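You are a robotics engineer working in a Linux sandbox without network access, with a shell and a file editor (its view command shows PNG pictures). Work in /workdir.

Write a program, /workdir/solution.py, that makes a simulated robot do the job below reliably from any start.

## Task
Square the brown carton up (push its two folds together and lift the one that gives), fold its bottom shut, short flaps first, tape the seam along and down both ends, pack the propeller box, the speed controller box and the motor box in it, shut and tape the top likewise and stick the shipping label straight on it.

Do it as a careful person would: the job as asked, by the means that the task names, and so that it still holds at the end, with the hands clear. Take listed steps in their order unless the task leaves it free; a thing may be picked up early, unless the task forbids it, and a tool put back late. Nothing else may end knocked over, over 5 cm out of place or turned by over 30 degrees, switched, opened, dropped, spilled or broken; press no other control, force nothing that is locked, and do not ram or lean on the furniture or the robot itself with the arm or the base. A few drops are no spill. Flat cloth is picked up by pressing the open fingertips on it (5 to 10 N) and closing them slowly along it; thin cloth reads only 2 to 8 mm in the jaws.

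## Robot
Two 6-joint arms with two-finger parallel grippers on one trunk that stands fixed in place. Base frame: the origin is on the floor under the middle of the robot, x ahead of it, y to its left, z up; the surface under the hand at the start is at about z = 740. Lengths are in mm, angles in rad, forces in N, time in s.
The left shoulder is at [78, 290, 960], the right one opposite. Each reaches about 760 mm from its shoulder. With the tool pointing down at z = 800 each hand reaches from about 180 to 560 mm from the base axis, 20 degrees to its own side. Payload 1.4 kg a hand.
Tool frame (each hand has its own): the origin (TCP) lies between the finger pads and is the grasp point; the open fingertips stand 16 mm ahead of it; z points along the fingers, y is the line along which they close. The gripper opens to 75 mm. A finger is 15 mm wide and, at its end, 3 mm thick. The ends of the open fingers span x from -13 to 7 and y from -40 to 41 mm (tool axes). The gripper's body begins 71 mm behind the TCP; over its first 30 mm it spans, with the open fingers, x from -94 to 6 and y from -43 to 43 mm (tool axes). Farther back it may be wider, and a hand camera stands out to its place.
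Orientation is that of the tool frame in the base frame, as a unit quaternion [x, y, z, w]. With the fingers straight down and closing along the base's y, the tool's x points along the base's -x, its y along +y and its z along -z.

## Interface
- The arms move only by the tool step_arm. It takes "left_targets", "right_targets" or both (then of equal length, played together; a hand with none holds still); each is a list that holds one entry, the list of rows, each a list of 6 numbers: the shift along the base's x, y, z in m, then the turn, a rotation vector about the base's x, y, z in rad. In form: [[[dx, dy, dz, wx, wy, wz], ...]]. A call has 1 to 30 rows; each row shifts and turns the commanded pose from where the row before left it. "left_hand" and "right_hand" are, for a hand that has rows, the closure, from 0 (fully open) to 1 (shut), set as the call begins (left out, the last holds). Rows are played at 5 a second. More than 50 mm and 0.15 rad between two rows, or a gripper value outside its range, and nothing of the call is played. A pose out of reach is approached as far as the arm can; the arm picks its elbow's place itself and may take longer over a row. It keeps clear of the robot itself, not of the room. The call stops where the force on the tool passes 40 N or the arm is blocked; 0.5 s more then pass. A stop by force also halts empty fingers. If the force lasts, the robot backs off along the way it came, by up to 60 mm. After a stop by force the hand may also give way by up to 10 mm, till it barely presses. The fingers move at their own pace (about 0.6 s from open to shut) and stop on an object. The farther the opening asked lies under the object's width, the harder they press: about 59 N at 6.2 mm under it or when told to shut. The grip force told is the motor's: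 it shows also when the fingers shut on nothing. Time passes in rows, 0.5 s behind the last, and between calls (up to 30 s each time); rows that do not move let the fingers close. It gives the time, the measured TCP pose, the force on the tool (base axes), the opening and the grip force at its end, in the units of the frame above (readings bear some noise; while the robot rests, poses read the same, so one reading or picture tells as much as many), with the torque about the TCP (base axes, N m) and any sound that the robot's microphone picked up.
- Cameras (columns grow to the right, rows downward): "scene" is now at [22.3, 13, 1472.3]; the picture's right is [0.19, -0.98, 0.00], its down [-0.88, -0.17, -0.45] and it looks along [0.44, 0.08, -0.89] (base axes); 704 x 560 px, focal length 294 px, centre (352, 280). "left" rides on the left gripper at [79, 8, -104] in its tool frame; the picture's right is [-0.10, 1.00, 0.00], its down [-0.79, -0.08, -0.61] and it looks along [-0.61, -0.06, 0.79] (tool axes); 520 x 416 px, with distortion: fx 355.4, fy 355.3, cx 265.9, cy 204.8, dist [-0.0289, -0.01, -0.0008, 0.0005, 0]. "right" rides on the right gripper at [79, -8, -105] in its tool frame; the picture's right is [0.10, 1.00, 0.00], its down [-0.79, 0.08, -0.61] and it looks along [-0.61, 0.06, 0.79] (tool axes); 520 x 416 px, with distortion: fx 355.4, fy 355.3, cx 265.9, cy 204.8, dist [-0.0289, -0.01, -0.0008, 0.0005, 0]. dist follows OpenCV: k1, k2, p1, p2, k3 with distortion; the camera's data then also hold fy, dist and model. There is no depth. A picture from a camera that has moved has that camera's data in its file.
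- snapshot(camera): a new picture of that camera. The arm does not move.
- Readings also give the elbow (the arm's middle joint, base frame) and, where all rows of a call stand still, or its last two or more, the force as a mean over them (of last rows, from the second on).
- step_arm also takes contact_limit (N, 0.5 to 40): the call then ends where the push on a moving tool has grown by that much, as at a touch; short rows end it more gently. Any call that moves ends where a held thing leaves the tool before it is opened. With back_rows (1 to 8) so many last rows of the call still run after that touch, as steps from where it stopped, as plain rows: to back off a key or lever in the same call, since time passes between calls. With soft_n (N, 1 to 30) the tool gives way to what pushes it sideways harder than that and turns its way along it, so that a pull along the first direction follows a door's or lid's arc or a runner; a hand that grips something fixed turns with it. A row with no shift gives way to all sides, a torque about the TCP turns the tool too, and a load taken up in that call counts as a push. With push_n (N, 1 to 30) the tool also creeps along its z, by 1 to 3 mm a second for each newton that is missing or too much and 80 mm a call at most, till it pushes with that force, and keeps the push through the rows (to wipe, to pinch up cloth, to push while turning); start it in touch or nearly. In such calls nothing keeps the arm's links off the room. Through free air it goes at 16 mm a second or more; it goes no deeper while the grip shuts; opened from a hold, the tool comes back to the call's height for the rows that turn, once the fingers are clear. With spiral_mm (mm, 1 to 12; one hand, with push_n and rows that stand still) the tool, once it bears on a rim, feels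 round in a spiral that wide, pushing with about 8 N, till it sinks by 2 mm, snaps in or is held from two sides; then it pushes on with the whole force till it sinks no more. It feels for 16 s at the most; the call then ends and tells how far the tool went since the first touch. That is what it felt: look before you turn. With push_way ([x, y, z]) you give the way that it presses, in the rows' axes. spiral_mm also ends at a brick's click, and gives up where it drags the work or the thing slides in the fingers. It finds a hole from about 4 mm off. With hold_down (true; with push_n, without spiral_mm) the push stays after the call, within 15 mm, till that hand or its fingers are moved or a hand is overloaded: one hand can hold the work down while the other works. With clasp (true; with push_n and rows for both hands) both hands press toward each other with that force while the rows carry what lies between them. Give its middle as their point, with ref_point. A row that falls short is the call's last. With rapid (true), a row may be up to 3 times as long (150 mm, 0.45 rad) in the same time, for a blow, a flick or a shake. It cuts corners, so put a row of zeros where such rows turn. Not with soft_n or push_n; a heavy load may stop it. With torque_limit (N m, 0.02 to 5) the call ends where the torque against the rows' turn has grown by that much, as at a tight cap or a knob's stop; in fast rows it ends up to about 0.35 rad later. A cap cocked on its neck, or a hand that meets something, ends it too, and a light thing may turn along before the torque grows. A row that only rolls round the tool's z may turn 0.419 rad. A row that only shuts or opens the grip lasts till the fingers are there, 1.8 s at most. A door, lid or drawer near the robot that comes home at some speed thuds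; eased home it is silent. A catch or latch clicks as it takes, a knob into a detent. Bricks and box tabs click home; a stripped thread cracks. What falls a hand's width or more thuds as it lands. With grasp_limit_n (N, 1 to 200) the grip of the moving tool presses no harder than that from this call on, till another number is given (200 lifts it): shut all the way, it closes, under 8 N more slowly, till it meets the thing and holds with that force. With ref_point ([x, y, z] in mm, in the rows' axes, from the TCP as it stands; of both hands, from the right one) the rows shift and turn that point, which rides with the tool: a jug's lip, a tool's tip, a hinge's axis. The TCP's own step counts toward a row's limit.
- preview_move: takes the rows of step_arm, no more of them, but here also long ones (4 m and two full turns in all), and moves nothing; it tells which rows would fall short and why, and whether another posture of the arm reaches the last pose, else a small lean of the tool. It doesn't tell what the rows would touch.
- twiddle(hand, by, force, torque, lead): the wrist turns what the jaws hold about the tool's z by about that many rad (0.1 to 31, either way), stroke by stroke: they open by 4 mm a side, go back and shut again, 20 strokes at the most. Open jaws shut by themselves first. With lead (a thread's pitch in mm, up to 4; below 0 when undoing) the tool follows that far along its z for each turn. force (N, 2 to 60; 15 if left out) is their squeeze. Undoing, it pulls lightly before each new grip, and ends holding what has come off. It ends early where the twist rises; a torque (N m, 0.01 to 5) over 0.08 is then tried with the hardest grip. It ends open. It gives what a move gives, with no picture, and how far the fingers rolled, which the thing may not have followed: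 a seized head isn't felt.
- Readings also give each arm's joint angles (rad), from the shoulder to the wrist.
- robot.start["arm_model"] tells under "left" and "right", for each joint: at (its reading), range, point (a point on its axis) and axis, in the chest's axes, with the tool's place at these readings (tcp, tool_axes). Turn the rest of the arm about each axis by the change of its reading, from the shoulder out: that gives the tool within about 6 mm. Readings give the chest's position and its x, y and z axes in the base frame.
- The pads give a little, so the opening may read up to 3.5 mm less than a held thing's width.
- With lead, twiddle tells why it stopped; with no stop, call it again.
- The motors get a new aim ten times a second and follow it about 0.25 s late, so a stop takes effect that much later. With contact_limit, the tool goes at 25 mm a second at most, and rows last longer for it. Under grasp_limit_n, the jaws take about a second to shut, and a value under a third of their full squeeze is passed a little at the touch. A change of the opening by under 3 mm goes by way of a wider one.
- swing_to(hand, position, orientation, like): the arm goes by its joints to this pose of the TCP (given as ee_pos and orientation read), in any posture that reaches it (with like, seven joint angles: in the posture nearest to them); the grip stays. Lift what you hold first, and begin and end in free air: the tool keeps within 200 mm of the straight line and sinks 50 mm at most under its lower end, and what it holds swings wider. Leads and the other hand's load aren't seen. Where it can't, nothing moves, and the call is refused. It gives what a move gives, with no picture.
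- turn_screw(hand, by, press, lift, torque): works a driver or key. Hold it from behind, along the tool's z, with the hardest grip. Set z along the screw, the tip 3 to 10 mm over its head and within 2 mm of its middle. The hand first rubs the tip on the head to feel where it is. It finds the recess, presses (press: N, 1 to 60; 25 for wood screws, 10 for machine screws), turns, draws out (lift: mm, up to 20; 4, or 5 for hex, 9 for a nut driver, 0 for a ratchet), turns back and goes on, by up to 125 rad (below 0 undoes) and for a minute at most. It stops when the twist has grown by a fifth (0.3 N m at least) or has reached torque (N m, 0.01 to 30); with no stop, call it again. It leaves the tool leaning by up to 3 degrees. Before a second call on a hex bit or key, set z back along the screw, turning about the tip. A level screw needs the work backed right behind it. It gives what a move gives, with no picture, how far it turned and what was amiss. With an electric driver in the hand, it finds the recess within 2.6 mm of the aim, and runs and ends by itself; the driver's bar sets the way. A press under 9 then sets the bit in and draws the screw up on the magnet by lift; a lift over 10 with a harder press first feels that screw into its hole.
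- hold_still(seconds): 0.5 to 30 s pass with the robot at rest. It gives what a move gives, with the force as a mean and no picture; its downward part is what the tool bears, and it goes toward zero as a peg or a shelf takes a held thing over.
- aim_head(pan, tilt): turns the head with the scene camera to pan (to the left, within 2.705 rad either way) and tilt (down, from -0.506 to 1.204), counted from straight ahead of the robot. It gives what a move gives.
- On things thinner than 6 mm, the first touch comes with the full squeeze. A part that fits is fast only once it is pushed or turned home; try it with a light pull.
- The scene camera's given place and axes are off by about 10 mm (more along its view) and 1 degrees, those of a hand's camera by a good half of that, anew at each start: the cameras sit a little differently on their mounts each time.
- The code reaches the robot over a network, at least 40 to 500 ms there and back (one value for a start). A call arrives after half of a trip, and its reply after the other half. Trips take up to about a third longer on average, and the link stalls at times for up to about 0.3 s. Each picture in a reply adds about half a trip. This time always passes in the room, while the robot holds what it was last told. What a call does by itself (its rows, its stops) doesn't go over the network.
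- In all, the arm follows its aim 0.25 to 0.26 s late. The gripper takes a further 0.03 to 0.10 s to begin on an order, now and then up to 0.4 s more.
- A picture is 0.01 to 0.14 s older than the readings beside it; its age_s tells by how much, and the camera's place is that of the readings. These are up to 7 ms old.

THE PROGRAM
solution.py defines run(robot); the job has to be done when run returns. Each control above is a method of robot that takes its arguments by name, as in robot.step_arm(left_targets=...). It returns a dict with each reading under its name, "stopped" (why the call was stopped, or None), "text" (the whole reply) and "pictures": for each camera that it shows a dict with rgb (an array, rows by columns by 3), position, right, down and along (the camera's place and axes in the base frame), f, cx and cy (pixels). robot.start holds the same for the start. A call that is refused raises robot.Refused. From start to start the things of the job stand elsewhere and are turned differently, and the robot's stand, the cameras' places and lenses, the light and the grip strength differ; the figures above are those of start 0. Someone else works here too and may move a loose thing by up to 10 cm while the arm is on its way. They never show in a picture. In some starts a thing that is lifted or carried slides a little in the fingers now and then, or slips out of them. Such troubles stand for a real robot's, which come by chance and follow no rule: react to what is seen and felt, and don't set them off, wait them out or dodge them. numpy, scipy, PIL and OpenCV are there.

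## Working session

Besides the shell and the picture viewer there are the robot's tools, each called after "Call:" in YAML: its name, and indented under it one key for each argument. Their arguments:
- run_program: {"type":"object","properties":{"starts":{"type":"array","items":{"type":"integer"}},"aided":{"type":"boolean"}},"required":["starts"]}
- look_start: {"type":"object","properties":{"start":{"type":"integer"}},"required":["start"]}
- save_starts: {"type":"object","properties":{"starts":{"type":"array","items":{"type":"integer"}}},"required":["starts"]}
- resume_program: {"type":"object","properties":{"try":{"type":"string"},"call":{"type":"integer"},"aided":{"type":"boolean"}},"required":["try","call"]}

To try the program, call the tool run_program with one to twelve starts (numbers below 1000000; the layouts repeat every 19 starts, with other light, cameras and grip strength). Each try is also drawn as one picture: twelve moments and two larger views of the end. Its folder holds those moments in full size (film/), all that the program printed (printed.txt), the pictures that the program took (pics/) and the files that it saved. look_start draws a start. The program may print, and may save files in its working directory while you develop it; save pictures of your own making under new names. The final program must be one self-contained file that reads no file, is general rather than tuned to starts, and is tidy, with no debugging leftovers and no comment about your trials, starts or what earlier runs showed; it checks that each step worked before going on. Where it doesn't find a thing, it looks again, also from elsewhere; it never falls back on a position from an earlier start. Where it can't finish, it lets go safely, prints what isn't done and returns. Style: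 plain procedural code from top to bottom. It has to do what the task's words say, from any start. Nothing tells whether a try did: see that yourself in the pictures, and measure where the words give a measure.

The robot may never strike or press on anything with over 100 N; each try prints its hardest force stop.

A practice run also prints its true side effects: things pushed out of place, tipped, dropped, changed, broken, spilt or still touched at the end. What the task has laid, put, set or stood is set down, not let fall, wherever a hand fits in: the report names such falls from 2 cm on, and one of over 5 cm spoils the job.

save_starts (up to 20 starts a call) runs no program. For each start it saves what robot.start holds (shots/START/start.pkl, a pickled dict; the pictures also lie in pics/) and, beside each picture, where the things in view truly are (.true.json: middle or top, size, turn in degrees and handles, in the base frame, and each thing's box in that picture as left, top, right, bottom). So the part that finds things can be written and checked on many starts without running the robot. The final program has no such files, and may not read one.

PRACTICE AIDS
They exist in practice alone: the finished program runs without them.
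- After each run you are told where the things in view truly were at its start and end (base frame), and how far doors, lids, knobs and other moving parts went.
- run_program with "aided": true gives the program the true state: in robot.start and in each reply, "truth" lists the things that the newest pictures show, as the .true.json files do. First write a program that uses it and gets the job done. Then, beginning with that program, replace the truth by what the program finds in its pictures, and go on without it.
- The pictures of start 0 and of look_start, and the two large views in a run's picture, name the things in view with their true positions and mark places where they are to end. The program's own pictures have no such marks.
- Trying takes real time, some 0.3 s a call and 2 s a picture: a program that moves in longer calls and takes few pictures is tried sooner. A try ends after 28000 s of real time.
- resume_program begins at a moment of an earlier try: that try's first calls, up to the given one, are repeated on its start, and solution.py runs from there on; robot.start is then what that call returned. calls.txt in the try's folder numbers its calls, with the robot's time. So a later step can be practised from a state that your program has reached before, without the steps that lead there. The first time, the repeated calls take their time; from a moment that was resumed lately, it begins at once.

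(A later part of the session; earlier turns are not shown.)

View /tmp/m.png

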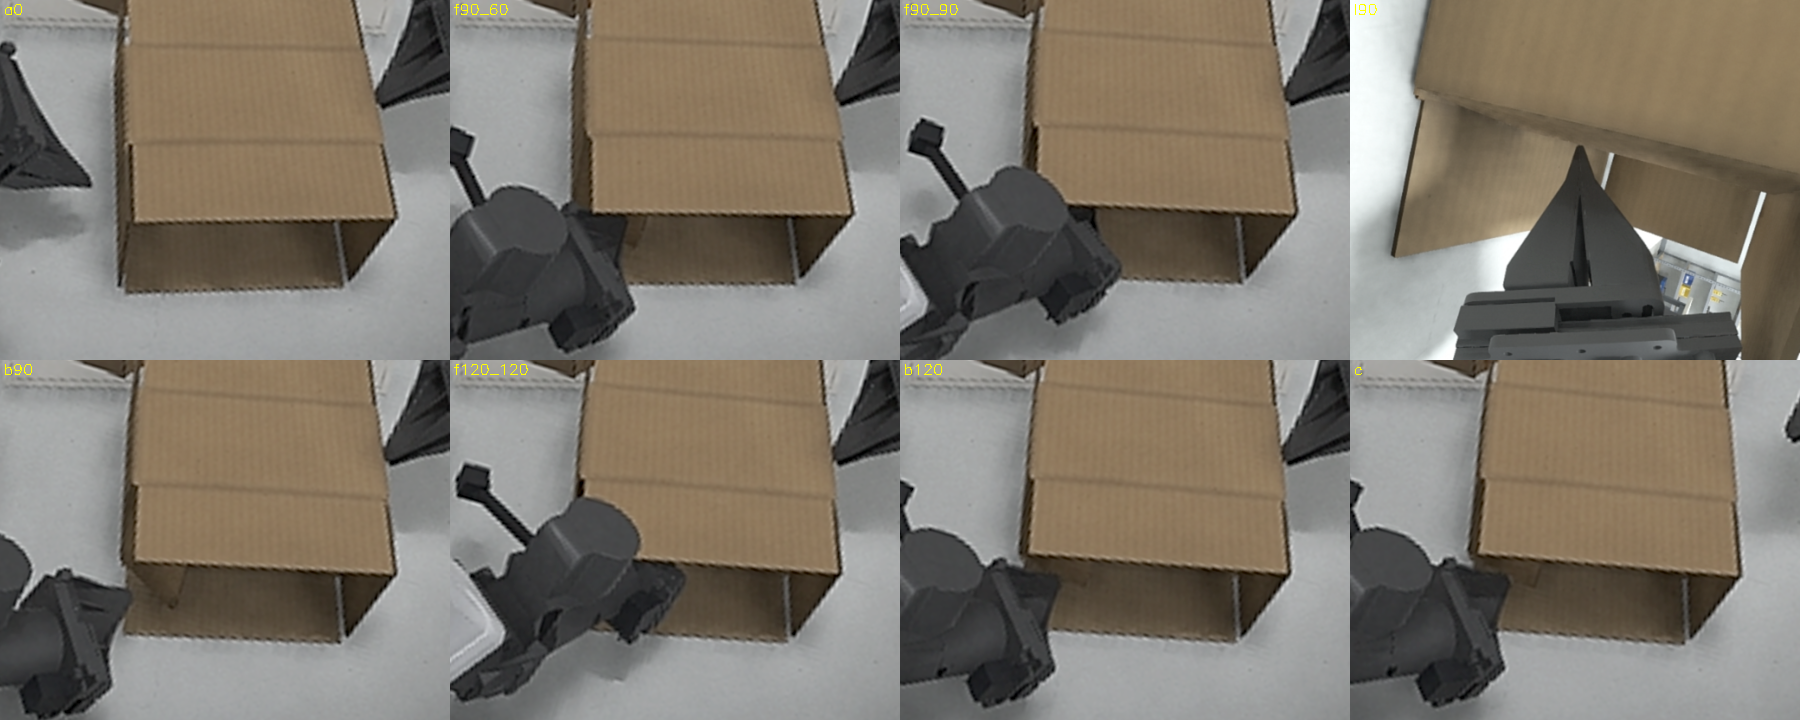

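```bash
cd /workdir; ls; wc -l dev/*.py; cat dev/kin.py dev/devcal.py dev/shape.py
```

```text
__pycache__
dev
pics
runs
shots
solution.py
start0
   23 dev/cal1.py
   48 dev/cal2.py
    7 dev/cal3.py
   18 dev/crop.py
    1 dev/devcal.py
   57 dev/dry.py
   34 dev/e1.py
   14 dev/e10.py
   32 dev/e11.py
    9 dev/e12.py
   15 dev/e13.py
   24 dev/e2.py
   20 dev/e3.py
   21 dev/e4.py
   37 dev/e5.py
   21 dev/e6.py
    7 dev/e7.py
   16 dev/e8.py
   12 dev/e9.py
   57 dev/edge.py
   37 dev/kin.py
   28 dev/lib0.py
   90 dev/lib1.py
  220 dev/lib2.py
   24 dev/maps.py
   15 dev/mont.py
   56 dev/shape.py
   32 dev/viz.py
    8 dev/zoom.py
  983 total
import numpy as np
from scipy.spatial.transform import Rotation as Rot
DEG=np.pi/180
def Rx(a): c,s=np.cos(a),np.sin(a); return np.array([[1,0,0],[0,c,-s],[0,s,c]])
def Ry(a): c,s=np.cos(a),np.sin(a); return np.array([[c,0,s],[0,1,0],[-s,0,c]])
def Rz(a): c,s=np.cos(a),np.sin(a); return np.array([[c,-s,0],[s,c,0],[0,0,1]])
DOWN=np.diag([-1.,1.,-1.])
SIDE={'left':-1,'right':1}
UPPER,FORE,BEND,WRIST=264.0,252.2,0.2402,74.0
TOOL=np.array([44.0,0,166.3])
LO=np.array([-2.58309,-1.53589,0.03491,-1.53589,0.03491,-2.05949])
HI=np.array([3.01942,2.05949,3.05433,1.53589,3.10669,2.05949])
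def chain(h,q):
    s=SIDE[h]; Y=Rz(s*q[0]); b=np.array([60.,-300.*s,960.])
    d=lambda a: Y@np.array([np.sin(a),0,np.cos(a)])
    p2=b+20*Y[:,0]; p3=p2+UPPER*d(q[1]); p4=p3+FORE*d(q[1]+q[2]-BEND)
    R4=Y@Ry(q[1]+q[2]+q[3]); p5=p4+WRIST*R4[:,2]
    R=R4@Rx(s*(q[4]-np.pi/2))@Rz(s*q[5])
    pts=np.array([b,p2,p3,p4,p5,p5]); ax=np.array([[0,0,s],Y[:,1],Y[:,1],Y[:,1],s*R4[:,0],s*R[:,2]])
    return p5+R@TOOL,R,pts,ax
def fk(h,q): return chain(h,q)[:2]
def jac(h,q):
    p,R,pts,ax=chain(h,q)
    return np.vstack([np.cross(ax,p-pts).T/1000,ax.T])
def ik(h,p,R):
    s=SIDE[h]; w=np.asarray(p,float)-R@TOOL-np.array([60.,-300.*s,960.])
    psi=np.arctan2(w[1],w[0]); M=Rz(-psi)@R
    a=np.arcsin(np.clip(-M[1,2],-1,1)); th=np.arctan2(M[0,2],M[2,2]); b=np.arctan2(M[1,0],M[1,1])
    th=(th+0.6)%(2*np.pi)-0.6
    r=np.hypot(w[0],w[1])-20-WRIST*np.sin(th); z=w[2]-WRIST*np.cos(th)
    D=np.hypot(r,z); c=(D*D-UPPER**2-FORE**2)/(2*UPPER*FORE)
    e=np.arccos(np.clip(c,-1,1))
    q2=np.arctan2(r,z)-np.arctan2(FORE*np.sin(e),UPPER+FORE*np.cos(e))
    q=np.array([s*psi,q2,e+BEND,th-q2-e-BEND,s*a+np.pi/2,s*b])
    margin=min(np.min(q-LO),np.min(HI-q),(UPPER+FORE-D)/100)
    return q,margin
def q6(q7): return np.array([q7[i] for i in (0,1,3,4,5,6)],float)
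DEVCAL={0: {'left': {'off': [0.0031301217535547646, 0.004310535226192718, 0.022281351815386603, -0.031230361303862548, 0.007532997465886868, 0.018996985044529624], 'cam': [7.30340954563962, -1.1084560911333161, -7.3703123925395, -0.003426316168836491, -0.0084506594031513, -0.002255423153250944], 'flex': [8.936525683781021e-24, -7.697352328204326e-05, -0.00034430721345085424, 0.003355788058266175, 0.01943390834617307, -9.595805172855758e-22], 'lash': [0.0, 0.0, 0.0, 0.0, 0.0, 0.0], 'dq': [0.0, 0.0, 0.0, 0.0, 0.0, 0.0], 'base': [-4.2797572900420935, 1.1774437560294293, -0.5256212215780194, 0.0005567420859046704, -0.025076954330748552, -0.0013905906673915033], 'gain': [0.0, 0.0, 0.0, 0.0, 0.0, 0.0], 'f': [0.0, 0.0, 0.0], 'play': [0.0018753254548038083, 8.110924908163194e-23, -6.796590995728954e-23, 0.0025045049297516718, 0.00040956204012733644, 0.0028061629324725727], 'len': [0.0, 0.0, 0.0, 0.0, 0.0], 'bias': [0.0]}, 'right': {'off': [0.001218048678020007, -0.00837854604742178, -0.0005917549999191453, 0.02783599020898691, -0.009191625100701595, 0.01339289974078394], 'cam': [1.3294282220320621, -4.788289968175511, 2.8831217068409942, -0.0033971565288559193, -0.0047131963307334495, 0.004928609148081272], 'flex': [-1.1196902923443208e-22, 0.0012784606076623808, 0.0005547617814740362, 0.0109946900282541, 0.018079920336022317, 1.3856051117466944e-21], 'lash': [0.0, 0.0, 0.0, 0.0, 0.0, 0.0], 'dq': [0.0, 0.0, 0.0, 0.0, 0.0, 0.0], 'base': [7.727237815206461, -1.4945549351601977, -2.213874176417531, -0.0026436014711146995, -0.006527011902879092, 0.0005410343861986017], 'gain': [0.0, 0.0, 0.0, 0.0, 0.0, 0.0], 'f': [0.0, 0.0, 0.0], 'play': [0.0007316164435205835, 0.0031047337999618105, 7.174038741036621e-23, -0.00035029657250500314, -0.002059391583206278, -0.0008156400960627048], 'len':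 [0.0, 0.0, 0.0, 0.0, 0.0], 'bias': [0.0]}, 'scene': [-5.928382837646372, -13.637674146088804, -17.9171139300671, -0.01146135938531052, 0.007625518070416527, 0.009183744342789473]}, 1: {'left': {'off': [0.0010444256426967139, 0.02701054489654918, 0.0065233736099804636, 0.05093562451347762, 0.03463604944537225, -0.004628770727641859], 'cam': [0.09876180189633399, 4.574764003288696, 4.619336805481854, -0.002173444948421412, -0.007152052625635376, -0.0015456609169444352], 'flex': [-1.7240277348026444e-22, -0.002004364001852803, 0.00036973632888771303, -0.014107292818505363, 0.004700542834882329, 2.0424398270121937e-21], 'lash': [0.0, 0.0, 0.0, 0.0, 0.0, 0.0], 'dq': [0.0, 0.0, 0.0, 0.0, 0.0, 0.0], 'base': [5.342065291259143, -1.4529353202566655, 1.2157937689019034, 0.008981348268445847, -0.00832244244875635, -0.00046380251792305294], 'gain': [0.0, 0.0, 0.0, 0.0, 0.0, 0.0], 'f': [0.0, 0.0, 0.0], 'play': [0.0026481624826901647, -5.80964605610983e-23, 3.061676341232734e-22, 2.88247948216622e-05, 0.002336333123803158, 0.0010884106501935836], 'len': [0.0, 0.0, 0.0, 0.0, 0.0], 'bias': [0.0]}, 'right': {'off': [-0.005529051521819167, 0.01011037561905362, 0.0012297899812696962, 0.0029403563268660935, -0.016316186026597426, 0.04836343853837898], 'cam': [4.616708937383224, -0.1962848110397492, -4.447554843206935, 0.011892428034822463, 0.00791976597249142, 0.007585906290912967], 'flex': [-1.0873128170567707e-22, 0.00031900482387845175, -0.00011185890050564074, 0.007357204842113822, 0.008663696441333751, -6.2699047360957815e-22], 'lash': [0.0, 0.0, 0.0, 0.0, 0.0, 0.0], 'dq': [0.0, 0.0, 0.0, 0.0, 0.0, 0.0], 'base': [-0.8725583531019936, -3.236785847188457, 0.5366870375115488, 0.002218805828918553, -0.013566277322888488, -0.002457112780153606], 'gain': [0.0, 0.0, 0.0, 0.0, 0.0, 0.0], 'f':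 [0.0, 0.0, 0.0], 'play': [0.0022302316639773723, -1.5679135252053435e-22, -1.071407706604083e-22, 0.00035964898070708353, 0.0009524382482631967, 0.00045873458904065255], 'len': [0.0, 0.0, 0.0, 0.0, 0.0], 'bias': [0.0]}, 'scene': [-1.8681002954360604, 5.0974372064439875, -9.494276880884168, -0.002635716030920273, -0.0035311450654645273, 0.013624642034631429]}}
def box8(x,y,z): return np.array([[a,b,c] for a in x for b in y for c in z],float)
def tube(a,b,r,n=8):
    a,b=np.array(a,float),np.array(b,float); d=(b-a)/np.linalg.norm(b-a); u=np.cross(d,[.1,.2,1] if abs(d[2])<.9 else [1,0,0]); u/=np.linalg.norm(u)
    t=np.arange(n)*2*np.pi/n; c=r*(np.cos(t)[:,None]*u+np.sin(t)[:,None]*np.cross(d,u)); return np.vstack([a+c,b+c])
def hand_parts(h,w):
    """convex parts of the hand in the tool frame"""
    P={}; cy=-8*SIDE[h]
    for s in (1,-1):
        o=w/2
        P['tip%+d'%s]=np.vstack([box8((-8,7),(s*o,s*(o+3)),(16,)),box8((-20,7),(s*o,s*(o+10)),(-15,))])
        P['fin%+d'%s]=np.vstack([box8((-20,7),(s*o,s*(o+10)),(-15,)),box8((-55,7),(s*o,s*(o+25)),(-50,))])
        P['root%+d'%s]=np.vstack([box8((-55,7),(s*o,s*(o+25)),(-50,)),box8((-94,7),(s*o,s*(o+25)),(-66,))])
    P['rail']=box8((-94,6),(-43,43),(-66,-95))
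    P['motor']=tube((-44,0,-95),(-44,0,-195),30)
    P['cam']=np.array([79,cy,-104])+box8((-11,11),(-11,11),(-24,0))@Ry(-37.5*DEG).T
    P['stalk']=tube((-15,cy,-126),(75,cy,-126),6,4)
    return P
def arm_parts(h,q,w):
    p,R,pts,ax=chain(h,q); P={k:p+v@R.T for k,v in hand_parts(h,w).items()}; a=-ax[4]*SIDE[h]
    P['wrist']=tube(pts[4]+30*a,pts[4]+85*a,33); P['j4']=tube(pts[3]-35*ax[3],pts[3]+35*ax[3],33)
    P['fore']=tube(pts[2],pts[3],32); P['upper']=tube(pts[1],pts[2],42)
    return P
def cloud(V,gap=9):
    n=len(V); out=[V]
    if n==16 and np.allclose(V[8:]-V[:8],V[8]-V[0]): E=[(i,i+8) for i in range(8)]+[(i,j) for k in (0,8) for i in range(k,k+8) for j in range(k,i) if (i-j)in(1,4,7)]
    else: E=[(i,j) for i in range(n) for j in range(i)]
    for i,j in E:
        m=int(np.linalg.norm(V[i]-V[j])/gap)
        if m: out.append(V[i]+(V[j]-V[i])*((np.arange(m)+1)/(m+1))[:,None])
    return np.unique(np.vstack(out).round(0),axis=0)
_hc={}
def arm_clouds(h,q,w):
    key=(h,int(w))
    if key not in _hc: _hc[key]={k:cloud(v) for k,v in hand_parts(*key).items()}
    p,R=fk(h,q); C={k:p+v@R.T for k,v in _hc[key].items()}
    for k,v in arm_parts(h,q,w).items():
        if k not in C: C[k]=cloud(v,18)
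    return C
def sdf(P,slab):
    o=slab[0]; A=np.array([slab[4]-o,slab[2]-o,slab[1]-o]); L=np.linalg.norm(A,axis=1); d=np.abs((P-o)@(A/L[:,None]).T-L/2)-L/2
    return np.linalg.norm(np.maximum(d,0),axis=1)+np.minimum(d.max(1),0)
CUBE=np.array([[x,y,z] for x in (0,1) for y in (0,1) for z in (0,1)],float)
def slab(o,a,b,c): return np.array(o,float)+CUBE@np.array([a,b,c],float)
def block(c,size,yaw): return np.array(c,float)+((CUBE-.5)*size)@Rz(yaw*DEG).T
WALLS=('front','right','back','left'); CARD=3.6; FLAP=71.6
PARTS=[w+' wall' for w in WALLS]+[w+' '+e+' flap' for e in ('bottom','top') for w in WALLS]
def carton(p,R,wall=90,flaps=np.zeros(8)):
    """slabs; p is the middle of the tube, R's columns: left->right, bottom->top, front->back"""
    e=140*np.array([np.cos(wall*DEG),0,np.sin(wall*DEG)]); A=np.array([-105.,0,0])-e/2; B=A+[210,0,0]; Y=np.array([0,1.,0]); out=[]; fl=[]
    for k,(a,b) in enumerate(((A,B),(B,B+e),(B+e,A+e),(A+e,A))):
        d=(b-a)/np.linalg.norm(b-a); n=np.cross(Y,d); H=44 if k%2 else 48
        out.append(slab(a-H*Y,b-a,2*H*Y,CARD*n))
        for j,s in enumerate((-1,1)):
            t=flaps[4*j+k]*DEG; u=s*Y*np.cos(t)-n*np.sin(t); w=n*np.cos(t)+s*Y*np.sin(t)
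            fl.append(slab(a+3*d+s*H*Y+CARD/2*(n-w),b-a-6*d,u*FLAP,CARD*w))
    return np.array(out+fl[0::2]+fl[1::2])@R.T+p
```

```bash
cd /workdir; cat dev/lib2.py; cat dev/mk.sh dev/dry.py
```

```text
import cv2, pickle, json
np.set_printoptions(precision=1,suppress=True,linewidth=200)
HANDS=('left','right')
_out=open('out.txt','w')
def log(*a): print(*a,file=_out,flush=True)
KP=np.array([80,80,80,10,10,10.]); DRAG=np.array([.2,1.0,.9,1.0,.9,.9])*DEG
TIP=np.array([-3,0,16.]); ZERO=np.zeros(3); G=np.array([0,0,-9.81])
class S: pass
def rv(R): return Rot.from_matrix(R).as_rotvec()
def rm(w): return Rot.from_rotvec(w).as_matrix()
def frame(z,x=None,y=None):
    z=np.array(z,float); z/=np.linalg.norm(z)
    if x is not None:
        x=np.array(x,float); x-=z*(x@z); x/=np.linalg.norm(x); return np.c_[x,np.cross(z,x),z]
    y=np.array(y,float); y-=z*(y@z); y/=np.linalg.norm(y); return np.c_[np.cross(y,z),y,z]
def torque(h,q,point,F):
    p,R,pts,ax=chain(h,q); return (np.cross(p+R@point-pts,F)*ax).sum(1)/1000
def grav(h,q):
    p,R,pts,ax=chain(h,q); t=np.zeros(6)
    for m,c,n in [(1.24,(pts[1]+pts[2])/2,2),(0.85,(pts[2]+pts[3])/2,3),(0.46,(pts[3]+pts[4])/2,4),(0.35,pts[4],5),(0.75,pts[4]+70*R[:,2],6)]:
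        t[:n]+=(np.cross(c-pts[:n],m*G)*ax[:n]).sum(1)/1000
    return t
def truefk(h,q,F=ZERO):
    m=S.cal[h]; mass,com=S.load[h]
    t=grav(h,q)+torque(h,q,com,mass*G)-torque(h,q,S.ref[h],F)
    p,R=fk(h,q+m['off']+m['flex']*t); Rb=rm(m['base'][3:]); b=np.array([60,-300*SIDE[h],960])
    return Rb@(p-b)+b+m['base'][:3],Rb@R
def solve(h,p,R,F=ZERO):
    p=p-R@S.ref[h]; pa,Ra=p,R
    for _ in range(3):
        q,mg=ik(h,pa,Ra); pt,Rt=truefk(h,q,F); pa=pa+p-pt; Ra=R@Rt.T@Ra
    return ik(h,pa,Ra)
def joints(h): return q6(S.r[h+'_joint angles'])
def where(h):
    p,R=truefk(h,joints(h),S.goal[h][2]); return p+R@S.ref[h],R
def init(robot,start=0):
    S.robot=robot; S.r=robot.start; S.log=[]; S.truth={t['name']:t for t in robot.start.get('truth',[])}
    S.cal={h:{k:np.array(v) for k,v in DEVCAL[start][h].items()} for h in HANDS}
    S.load={h:(0,ZERO) for h in HANDS}; S.ref={h:ZERO for h in HANDS}; S.goal={h:(0,0,ZERO) for h in HANDS}
    S.qc={}; S.qd={}; S.lag={}; S.trim={}
    for h in HANDS: resync(h)
    S.log.append(('start',{},{k:v for k,v in S.r.items() if k not in('pictures','text')},dict(S.qc)))
def save(): 
    st={k:getattr(S,k) for k in ('load','ref','goal','qc','qd','lag','trim','Rg','mem') if hasattr(S,k)}
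    S.log[-1]=S.log[-1]+(pickle.dumps(st),)
def restore(path,n):
    for k,v in pickle.loads(pickle.load(open(path,'rb'))[n][-1]).items(): setattr(S,k,v)
def resync(h):
    S.qc[h]=joints(h); S.qd[h]=joints(h); S.lag[h]=np.zeros(6); S.trim[h]=np.zeros(6); S.goal[h]=(0,0,ZERO); S.goal[h]=(*where(h),ZERO)
def ref(h,point):
    p,R,F=S.goal[h]; S.goal[h]=(p+R@(point-S.ref[h]),R,F); S.ref[h]=np.array(point,float)
def call(name,**kw):
    r=getattr(S.robot,name)(**kw)
    if 'left_ee_pos' in r: S.r=r
    S.log.append((name,kw,{k:v for k,v in r.items() if k!='pictures'},dict(S.qc))); save()
    pickle.dump(S.log,open('log.pkl','wb'))
    return r
def felt(h):
    q=joints(h); mass,com=S.load[h]; t=KP*(S.qc[h]-q-DRAG*S.lag[h])+torque(h,q,com,mass*G)
    A=np.array([torque(h,q,S.ref[h],e) for e in np.eye(3)]).T; w=1/np.array([.3,1.2,1.2,.2,.2,.2])
    return np.linalg.lstsq(A*w[:,None],t*w,rcond=None)[0]
def show(h,tag=''):
    p,R=where(h); pg,Rg,F=S.goal[h]
    log('%3d %5.0f'%(len(S.log)-1,S.r['time']),tag,h[0],pg.round(0),'e',p-pg,rv(R@Rg.T)/DEG,'push',felt(h),'w%.0f'%S.r[h+'_width'],(S.r['stopped'] or '')[:90])
def command(h,q,F):
    S.lag[h]=np.clip(S.lag[h]+(q-S.qd[h])/(.25*DEG),-1,1); S.qd[h]=q; mass,com=S.load[h]
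    return q+DRAG*S.lag[h]+S.trim[h]+(torque(h,q,S.ref[h],F)-torque(h,q,com,mass*G))/KP
def play(paths,tag='',quiet=False,still=1,**kw):
    n=max(len(v) for v in paths.values())+still
    cmds={h:[S.qc[h]]+[command(h,*v[min(i,len(v)-1)]) for i in range(n)] for h,v in paths.items()}
    seq={h:[c[0]] for h,c in cmds.items()}
    for i in range(n):
        m=1
        for h,c in cmds.items():
            a,b=fk(h,c[i]),fk(h,c[i+1]); m=max(m,int(np.ceil(max(np.linalg.norm(a[0]-b[0])/46,np.linalg.norm(rv(a[1]@b[1].T))/.14))))
        for h,c in cmds.items(): seq[h]+=[c[i]+(c[i+1]-c[i])*(k+1)/m for k in range(m)]
    n=len(seq[h])-1
    for i in range(0,n,30):
        a={}
        for h,c in seq.items():
            c=[np.clip(q,LO+.01,HI-.01) for q in c[i:i+31]]; P=[fk(h,q) for q in c]; S.qc[h]=c[-1]
            a[h+'_targets']=[[[float(x) for x in np.r_[(p1-p0)/1000,rv(R1@R0.T)]] for (p0,R0),(p1,R1) in zip(P,P[1:])]]
        r=call('step_arm',**a,**kw)
        if r['stopped']:
            for h in paths: show(h,tag); resync(h)
            save(); return r['stopped']
    if not quiet:
        for h in paths: show(h,tag)
def full(h,g,cur):
    return (cur[0] if g[0] is None else np.array(g[0],float),cur[1] if len(g)<2 or g[1] is None else g[1],np.array(g[2],float) if len(g)>2 else ZERO)
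def go(step=30,astep=0.11,fstep=2.,**kw):
    goals={h:kw.pop(h) for h in HANDS if h in kw}; goals={h:(g if isinstance(g,list) else [g]) for h,g in goals.items()}
    paths={h:[] for h in goals}; worst={h:(9,0) for h in goals}
    for k in range(max(len(g) for g in goals.values())):
        nxt={h:full(h,g[min(k,len(g)-1)],S.goal[h]) for h,g in goals.items()}
        n=int(max(1,*[np.ceil(max(np.linalg.norm(nxt[h][0]-S.goal[h][0])/step,np.linalg.norm(rv(nxt[h][1]@S.goal[h][1].T))/astep,np.linalg.norm(nxt[h][2]-S.goal[h][2])/fstep)) for h in goals]))
        for h in goals:
            (p0,R0,F0),(p1,R1,F1)=S.goal[h],nxt[h]; w=rv(R1@R0.T)
            for t in np.arange(1,n+1)/n:
                F=F0+(F1-F0)*t; q,mg=solve(h,p0+(p1-p0)*t,rm(w*t)@R0,F); paths[h].append((q,F))
                if mg<worst[h][0]: worst[h]=(mg,q)
            S.goal[h]=nxt[h]
    for h,(mg,q) in worst.items():
        if mg<0: log('   !! unreachable',h,round(mg,2),q/DEG)
    return play(paths,**kw)
def jgo(step=40,astep=0.13,**kw):
    goals={h:kw.pop(h) for h in HANDS if h in kw}; paths={}
    for h,g in goals.items():
        S.goal[h]=g=full(h,g,S.goal[h]); q0=S.qd[h]; q1,mg=solve(h,*g)
        if mg<0: log('   !! unreachable',h,round(mg,2),q1/DEG)
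        P=[fk(h,q0+(q1-q0)*t) for t in np.linspace(0,1,9)]
        n=int(1+8*max(max(np.linalg.norm(a[0]-b[0])/step,np.linalg.norm(rv(a[1]@b[1].T))/astep) for a,b in zip(P,P[1:])))
        paths[h]=[(q0+(q1-q0)*(i+1)/n,g[2]) for i in range(n)]
    return play(paths,**kw)
def grip(h,c,n=4,**kw): return play({h:[(S.qd[h],S.goal[h][2])]},still=n,tag='grip',**{h+'_hand':c},**kw)
def snap(cam,name=None):
    r=call('snapshot',camera=cam); p=dict(r['pictures'][cam])
    if name:
        cv2.imwrite(name+'.png',p['rgb'][:,:,::-1]); d={k:(v.tolist() if hasattr(v,'tolist') else v) for k,v in p.items() if k!='rgb'}
        json.dump(d,open(name+'.json','w'))
    S.truth={t['name']:t for t in r.get('truth',[])}
    return p
def tr(*keys):
    out=[]
    for n,t in S.truth.items():
        if any(k in n+'$' for k in keys):
            n=n.replace('brown carton ','').replace(' flap','')
            out.append('%s=%s'%(n,t['now']) if 'now' in t else '%s %s y%s t%s'%(n,t.get('centre',t.get('top')),t.get('yaw'),t.get('tilt')))
    log('    T:','; '.join(sorted(out)))
CAMP={'left':np.array([79,8,-104.]),'right':np.array([79,-8,-105.])}
def truecam(h,c):
    """correct a hand picture's pose with the calibration"""
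    p0,R0=fk(h,joints(h)); p1,R1=truefk(h,joints(h),S.goal[h][2]); m=S.cal[h]['cam']; c=dict(c)
    c['position']=p1+R1@(R0.T@(np.array(c['position'])-p0)+m[:3])
    for k in ('right','down','along'): c[k]=R1@rm(m[3:])@R0.T@np.array(c[k])
    return c
def snap(cam,name=None):
    r=call('snapshot',camera=cam); p=dict(r['pictures'][cam])
    if cam in HANDS: p=truecam(cam,p)
    else:
        m=np.array(DEVCAL[0]['scene']); p['position']=np.array(p['position'])+m[:3]
        for k in ('right','down','along'): p[k]=rm(m[3:])@np.array(p[k])
    if name:
        cv2.imwrite(name+'.png',p['rgb'][:,:,::-1]); d={k:(v.tolist() if hasattr(v,'tolist') else v) for k,v in p.items() if k!='rgb'}
        json.dump(d,open(name+'.json','w'))
    S.truth={t['name']:t for t in r.get('truth',[])}
    return p
def aimcam(h,target,look,dist,x):
    """tool pose whose camera looks along look at target from dist; x: rough direction of the tool's x"""
    a=np.array([-0.61,-0.06*-SIDE[h],0.79]); R=frame(look,x=x)@frame(a,x=[1,0,0]).T
    return np.array(target,float)-dist*np.array(look)/np.linalg.norm(look)-R@CAMP[h]+R@S.ref[h],R
def aimcam(h,target,look,dist):
    a=np.array([-0.61,0.06*SIDE[h],0.79]); best=(-9,); look=np.array(look)/np.linalg.norm(look)
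    for r in np.arange(0,360,10)*DEG:
        R=frame(look,x=[.01,.02,1])@Rz(r)@frame(a,x=[1,0,0]).T; p=np.array(target,float)-dist*look-R@CAMP[h]
        m=min(ik(h,p,R)[1],.35)-.02*np.abs(ik(h,p,R)[0]-S.qd[h]).sum()
        if m>best[0]: best=(m,p+R@S.ref[h],R)
    return best[1:]
ROLLER=np.array([143,-50,0.]); HANDLE=np.array([-38,-16.5,0.])
def gunpose():
    t=S.truth['red tape gun']; return np.array(t['centre'],float),Rz(t['yaw']*DEG)
def upright(lam,yaw=0): return Rz(yaw*DEG)@Rx(-lam*DEG)@np.array([[0,0,-1],[0,-1,0],[-1,0,0.]]).T
def others():
    log('    O:',[ {k:v for k,v in t.items() if k not in('box','foot_top_z')} for n,t in S.truth.items() if 'tape' in n and 'gun' not in n])
def park_gun():
    R=Rz(10*DEG)@DOWN
    jgo(right=([340,-466,860],R),right_hand=.3)
    go(right=([340,-466,785],),step=12); grip('right',1)
    go(right=[([340,-466,805],),([290,-640,805],Rz(40*DEG)@DOWN),([290,-640,783],)],step=20); grip('right',.3)
    go(right=([290,-640,880],),still=3); snap('right'); 
def take_gun(kap=10,mass=.35):
    c,G0=gunpose(); R=G0@Ry(-kap*DEG)@Rz(np.pi)@DOWN; p=c+G0@HANDLE; ref('right',ZERO)
    jgo(right=(p+[0,0,110],R),right_hand=.4)
    go(right=(p+[0,0,2],),step=12,still=3); snap('right','grasp0'); grip('right',1); snap('right','grasp1'); c,G0=gunpose()
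    p,R=where('right'); S.Rg=G0.T@R; ref('right',R.T@(c+G0@ROLLER-p)); S.load['right']=(mass,R.T@(c+G0@[20,0,0]-p))
    log('gun in hand',S.ref['right'],rv(S.Rg@(Ry(-kap*DEG)@Rz(np.pi)@DOWN).T)/DEG)
    go(right=(S.goal['right'][0]+[0,0,110],),step=20,still=3)
def guncheck():
    t=S.truth.get('red tape gun'); p,R=where('right'); Gm=R@S.Rg.T
    if t: log('    gun true-est',np.array(t['centre'])-(p-Gm@ROLLER))
def RL(a): return Rx(-a*DEG)@DOWN
def RR(a): return Rx(a*DEG)@DOWN
def lean(yaw,pitch,roll=0): return Rz(yaw*DEG)@Ry(-pitch*DEG)@Rz(roll*DEG)@DOWN
def T(n): return S.truth.get('brown carton '+n if n else 'brown carton')
def look(n=None,*keys):
    snap('scene',n); tr(*(keys or ('wall','carton$')))
def down(z=-1): return np.array([0,0,z*1.])
from scipy.optimize import least_squares
DRY=False
LYING=Rz(-90*DEG)
def believe(p=None,R=None,wall=None,flaps=None):
    m=S.mem
    if p is not None: m['p']=np.array(p,float)
    if R is not None: m['R']=R
    if wall is not None: m['wall']=wall
    if flaps is not None:
        for k,v in flaps.items(): m['flaps'][k]=v
def see(name=None,cams=('scene',)):
    m=S.mem; tt={}
    if DRY: return
    for c in cams: snap(c,name and name+(c[0] if c!='scene' else '')); tt.update(S.truth)
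    S.truth=tt; idx=[]; cs=[]
    for i,n in enumerate(PARTS):
        t=T('' if i==0 else n)
        if t:
            idx.append(i); cs.append(t['centre'])
            if i>3: m['flaps'][i-4]=t['now']
            elif i: m['wall']=180-t['now'] if i==2 else t['now']
    def res(x): return np.r_[(carton(m['p']+x[:3],rm(x[3:]/100)@m['R'],m['wall'],m['flaps']).mean(1)[idx]-cs).ravel(),x*.01]
    x=least_squares(res,np.zeros(6)).x; r=np.abs(res(x)[:-6]).max(initial=0); m['p']=m['p']+x[:3]; m['R']=rm(x[3:]/100)@m['R']; R=m['R']
    log('    C:',m['p'],'yaw %.1f'%(np.arctan2(R[0,0],-R[1,0])/DEG),'up',(np.arcsin(np.clip(R[2],-1,1))/DEG),'wall',m['wall'],'flaps',' '.join('%.0f%s'%(f,'' if i+4 in idx else '?') for i,f in enumerate(m['flaps'])),'res %.1f'%r)
    save()
def begin(robot,path=None,n=0):
    S.mem={'p':np.array([365,-150,746.]),'R':LYING,'wall':2,'flaps':np.zeros(8)}; init(robot)
    if path: restore('/workdir/runs/%s_start0/log.pkl'%path,n)
def arc(k,t,r,s,off=1.8):
    """point on the outer face of flap k (0-3 bottom, 4-7 top; front,right,back,left) at angle t, radius r, s along its hinge from the middle; and the inward push"""
    m=S.mem; f=m['flaps'].copy(); f[k]=t; V=carton(m['p'],m['R'],m['wall'],f)[4+k]
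    d,u,n=[(V[i]-V[0])/np.linalg.norm(V[i]-V[0]) for i in (4,2,1)]
    return (V[0]+V[5])/2+s*d+r*u+off*n,-n
#!/bin/bash
# mk.sh exp.py [run n]
cd /workdir; cat dev/kin.py dev/devcal.py dev/shape.py dev/lib2.py $1 > solution.py; python3 dev/dry.py $2 $3; date
# dry run of solution.py with an ideal arm; prints reach and clearance problems
import sys,pickle,os,numpy as np,json
from scipy.spatial import cKDTree
os.makedirs('/tmp/dry',exist_ok=True); os.chdir('/tmp/dry')
g={}; exec(open('/workdir/solution.py').read(),g); g['DRY']=True; globals().update({k:v for k,v in g.items() if k[:2]!='__'})
st=pickle.load(open('/workdir/shots/0/start.pkl','rb'))
truth=json.load(open('/workdir/shots/0/pics/000_scene.true.json'))['things']
OBS={t['name']:block(t['centre'],t['size'],t['yaw']) for t in truth if 'size' in t and 'brown' not in t['name'] and 'shipping' not in t['name'] and 'leaf' not in t['name']}
OBS['leaflet']=slab([603,-360,740],[193,0,265],[0,420,0],[-.8,0,.6])+0; OBS['plate']=block([43,0,885],[226,806,16],0); OBS['table']=block([530,-125,720],[700,1290,40],0)
truth=truth+[{'name':'red tape gun','centre':[318,-595,769],'yaw':40}]
class Robot:
    Refused=Exception
    def __init__(s):
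        s.start=st; s.r=dict(st); s.r['stopped']=None; s.r['truth']=truth; s.P={h:fk(h,q6(st[h+'_joint angles'])) for h in SIDE}; s.n=0
    def step_arm(s,**k):
        s.n+=1; t=s.r['time']
        for h in SIDE:
            if h+'_hand' in k: s.r[h+'_width']=75*(1-k[h+'_hand'])
            for row in k.get(h+'_targets',[[]])[0]:
                row=np.array(row); p,R=s.P[h]; s.P[h]=(p+row[:3]*1000,Rot.from_rotvec(row[3:]).as_matrix()@R)
                if np.linalg.norm(row[:3])>.05 or np.linalg.norm(row[3:])>.15: print('ROW TOO LONG')
            q=ik(h,*s.P[h])[0]; s.r[h+'_joint angles']=[q[0],q[1],0,*q[2:]]
        s.r['time']+=.2*max(len(k.get(h+'_targets',[[]])[0]) for h in SIDE)+1
        return dict(s.r)
    def __getattr__(s,n): return lambda **k: dict(s.r)
play0=g['play']; last={}
def play1(paths,**kw):
    n=max(len(v) for v in paths.values()); bad={}
    for i in sorted({*range(0,n,3),n-1}):
        C={}
        for h in SIDE:
            q=paths[h][min(i,len(paths[h])-1)][0] if h in paths else S.qd[h]; w=75*(1-kw[h+'_hand']) if h+'_hand' in kw else S.r[h+'_width']
            p0,R0=fk(h,q); p1,R1=truefk(h,q); C[h]={k:(v-p0)@R0@R1.T+p1 for k,v in arm_clouds(h,q,w).items()}
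            if h not in paths: continue
            O=dict(OBS); m=S.mem
            if i==n-1: O.update(zip(PARTS,carton(m['p'],m['R'],m['wall'],m['flaps'])))
            for o,sl in O.items():
                for k,v in C[h].items():
                    if k[:3]=='tip' and (o=='table' or o in PARTS): continue
                    d=sdf(v,sl).min()
                    if d<(3 if o in PARTS or k[:3]=='fin' else 10): bad[h[0],o]=min(bad.get((h[0],o),(99,)),(round(d),k))
        a,b=[np.vstack(list(C[h].values())) for h in SIDE]; d=cKDTree(a).query(b,distance_upper_bound=30)[0].min()
        if d<20: bad['arms']=min(bad.get('arms',99),round(d))
    if bad and bad!=last.get(0): print('call',len(S.log),bad)
    last[0]=bad
    return play0(paths,**kw)
g['play']=play1; r=Robot()
if len(sys.argv)>1:
    L=pickle.load(open('/workdir/runs/%s_start0/log.pkl'%sys.argv[1],'rb')); n=int(sys.argv[2]); qc=pickle.loads(L[n][-1])['qc']; r.P={h:fk(h,qc[h]) for h in SIDE}
    for e in L[:n+1]: r.r.update({k:v for k,v in e[2].items() if 'width' in k or 'joint' in k})
    r.start=dict(r.r)
try: g['run'](r)
finally:
    L=open('out.txt').read().split('\n')
    for i,l in enumerate(L):
        if '!!' in l: print(l,'|',L[i+1][:60])
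    print('time',round(r.r['time']))
```

```bash
cd /workdir; cat dev/e11.py; cat dev/e13.py; ls start0/pics runs/024*
```

```text
def run(robot):
    begin(robot); call('aim_head',pan=-0.35,tilt=1.1)
    park_gun()
    for h in HANDS: ref(h,TIP)
    jgo(left=([355,45,800],lean(0,10)),right=([365,-345,800],lean(0,0)),left_hand=1,right_hand=1)
    go(left=([355,45,744],),right=([365,-345,743],),step=7,still=2)
    go(left=([355,28,744],None,[0,-2,0]),right=([365,-328,743],None,[0,2,0]),step=4,still=3)
    believe(p=[425,-230,746])
    go(left=([415,-52,744],lean(0,20),[.3,-2.3,0]),right=([425,-408,743],None,[.3,1.7,0]),step=8,still=3)
    go(left=([415,-40,745],),right=([425,-420,745],)); go(left=([410,-35,800],),right=([425,-425,800],))
    see('a0'); c,R=S.mem['p'],S.mem['R']; X=R[:,0]; Yw=R@LYING.T; A=c-175*X; A[2]=743.7; up=np.array([0,0,1.]); base=A-3.7*up
    ref('left',TIP+[0,3,0]); ref('right',TIP-[0,6,0])
    jgo(left=(base-12*X+30*up,Yw@Rz(15*DEG)@RL(48)),right=(base+366*X+30*up,Yw@RR(45)),left_hand=1,right_hand=1-6/75)
    go(left=(base-12*X,),right=(base+366*X,),step=5)
    L=base-4*X
    go(left=(L,None,2*X-up),right=(base+358*X,None,-2*X-up),step=3,still=3); snap('left','l0'); snap('right','r0')
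    go(left=(L,None,7*X-4*up),right=(None,None,-7*X-2*up),still=2); see(); snap('left','l1'); snap('right','r1')
    ref('right',TIP+[0,6,0])
    def C(t): return A+(210+140*np.cos(t*DEG))*X+140*np.sin(t*DEG)*up
    def to(t,F,**kw):
        d=A-C(t); d/=np.linalg.norm(d); believe(p=(A+C(t))/2,wall=t)
        go(left=(L,None,-F*(d@X)*X-4*up),right=(C(t),None,F*d),step=6,**kw)
    to(2,8); to(9,8)
    for F in (8,10,12,14,16,18):
        to(9,F,still=3); see()
        if S.mem['wall']>5 or DRY: break
    else: return
    for t,F in ((14,12),(20,9),(30,7),(60,6),(90,5),(110,5)):
        to(t,F,still=2); see('a%d'%t)
    believe(p=(A+C(90))/2,wall=90)
    go(right=(C(110),)); go(right=(C(110)+70*X+50*up,),step=8); go(left=(L-15*X+50*up,),step=8,still=3); see('b0')
    go(left=(L-40*X+120*up,),right=(C(110)+90*X+60*up,lean(60,30,-60)),still=3); see('b1')
def run(robot):
    begin(robot,'022',40); X=S.mem['R'][:,0]; up=np.array([0,0,1.]); A=S.mem['p']-105*X-70*(np.cos(114.5*DEG)*X+np.sin(114.5*DEG)*up); L=S.goal['left'][0]
    def C(t,r=140): return A+(210+r*np.cos(t*DEG))*X+r*np.sin(t*DEG)*up
    believe(p=(A+C(90))/2,wall=90)
    go(right=(C(89),None,-1.5*X-5*up),left=(L,None,1.5*X-2*up),step=8); go(right=(None,None,-1.4*X-9*up),left=(L,)); go(left=(L-20*X+[-50,0,90],)); see('a0')
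    ref('left',TIP); 
    def Rf(t): return lean(np.interp(t,[0,60,130],[-75,-65,-42]),60,-90)
    p,n=arc(3,0,58,15); jgo(left=(p-30*n+[0,0,90],Rf(0))); go(left=(p-30*n,)); t0=0
    for top,back in ((40,0),(90,30),(120,60)):
        for t in list(range(t0,top,10))+[top]:
            p,n=arc(3,t,58,15); believe(flaps={3:t}); go(left=(p,Rf(t),n*(1.5 if t>t0 else 0)),step=8,still=2*(t==top or t%30==0),quiet=t%30 and t<top)
            if t%30==0 or t==top: see('f%d_%d'%(top,t))
        snap('left','l%d'%top)
        go(left=[(arc(3,t,58,15)[0],Rf(t)) for t in range(top,back-21,-10)],step=12,still=2); see('b%d'%top); t0=back-20; believe(flaps={3:t0})
    go(right=(C(89),)); go(right=(C(89)+40*X+40*up,),step=8,still=3); see('c')
runs/024_start0:
a0.json
a0.png
b120.json
b120.png
b40.json
b40.png
b90.json
b90.png
c.json
c.png
calls.txt
f120_120.json
f120_120.png
f120_30.json
f120_30.png
f120_60.json
f120_60.png
f120_90.json
f120_90.png
f40_0.json
f40_0.png
f40_30.json
f40_30.png
f40_40.json
f40_40.png
f90_0.json
f90_0.png
f90_30.json
f90_30.png
f90_60.json
f90_60.png
f90_90.json
f90_90.png
film
film.png
l120.json
l120.png
l40.json
l40.png
l90.json
l90.png
log.pkl
out.txt
pics
printed.txt
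solution.py

start0/pics:
000_left.json
000_left.png
000_right.json
000_right.png
000_scene.json
000_scene.png
```

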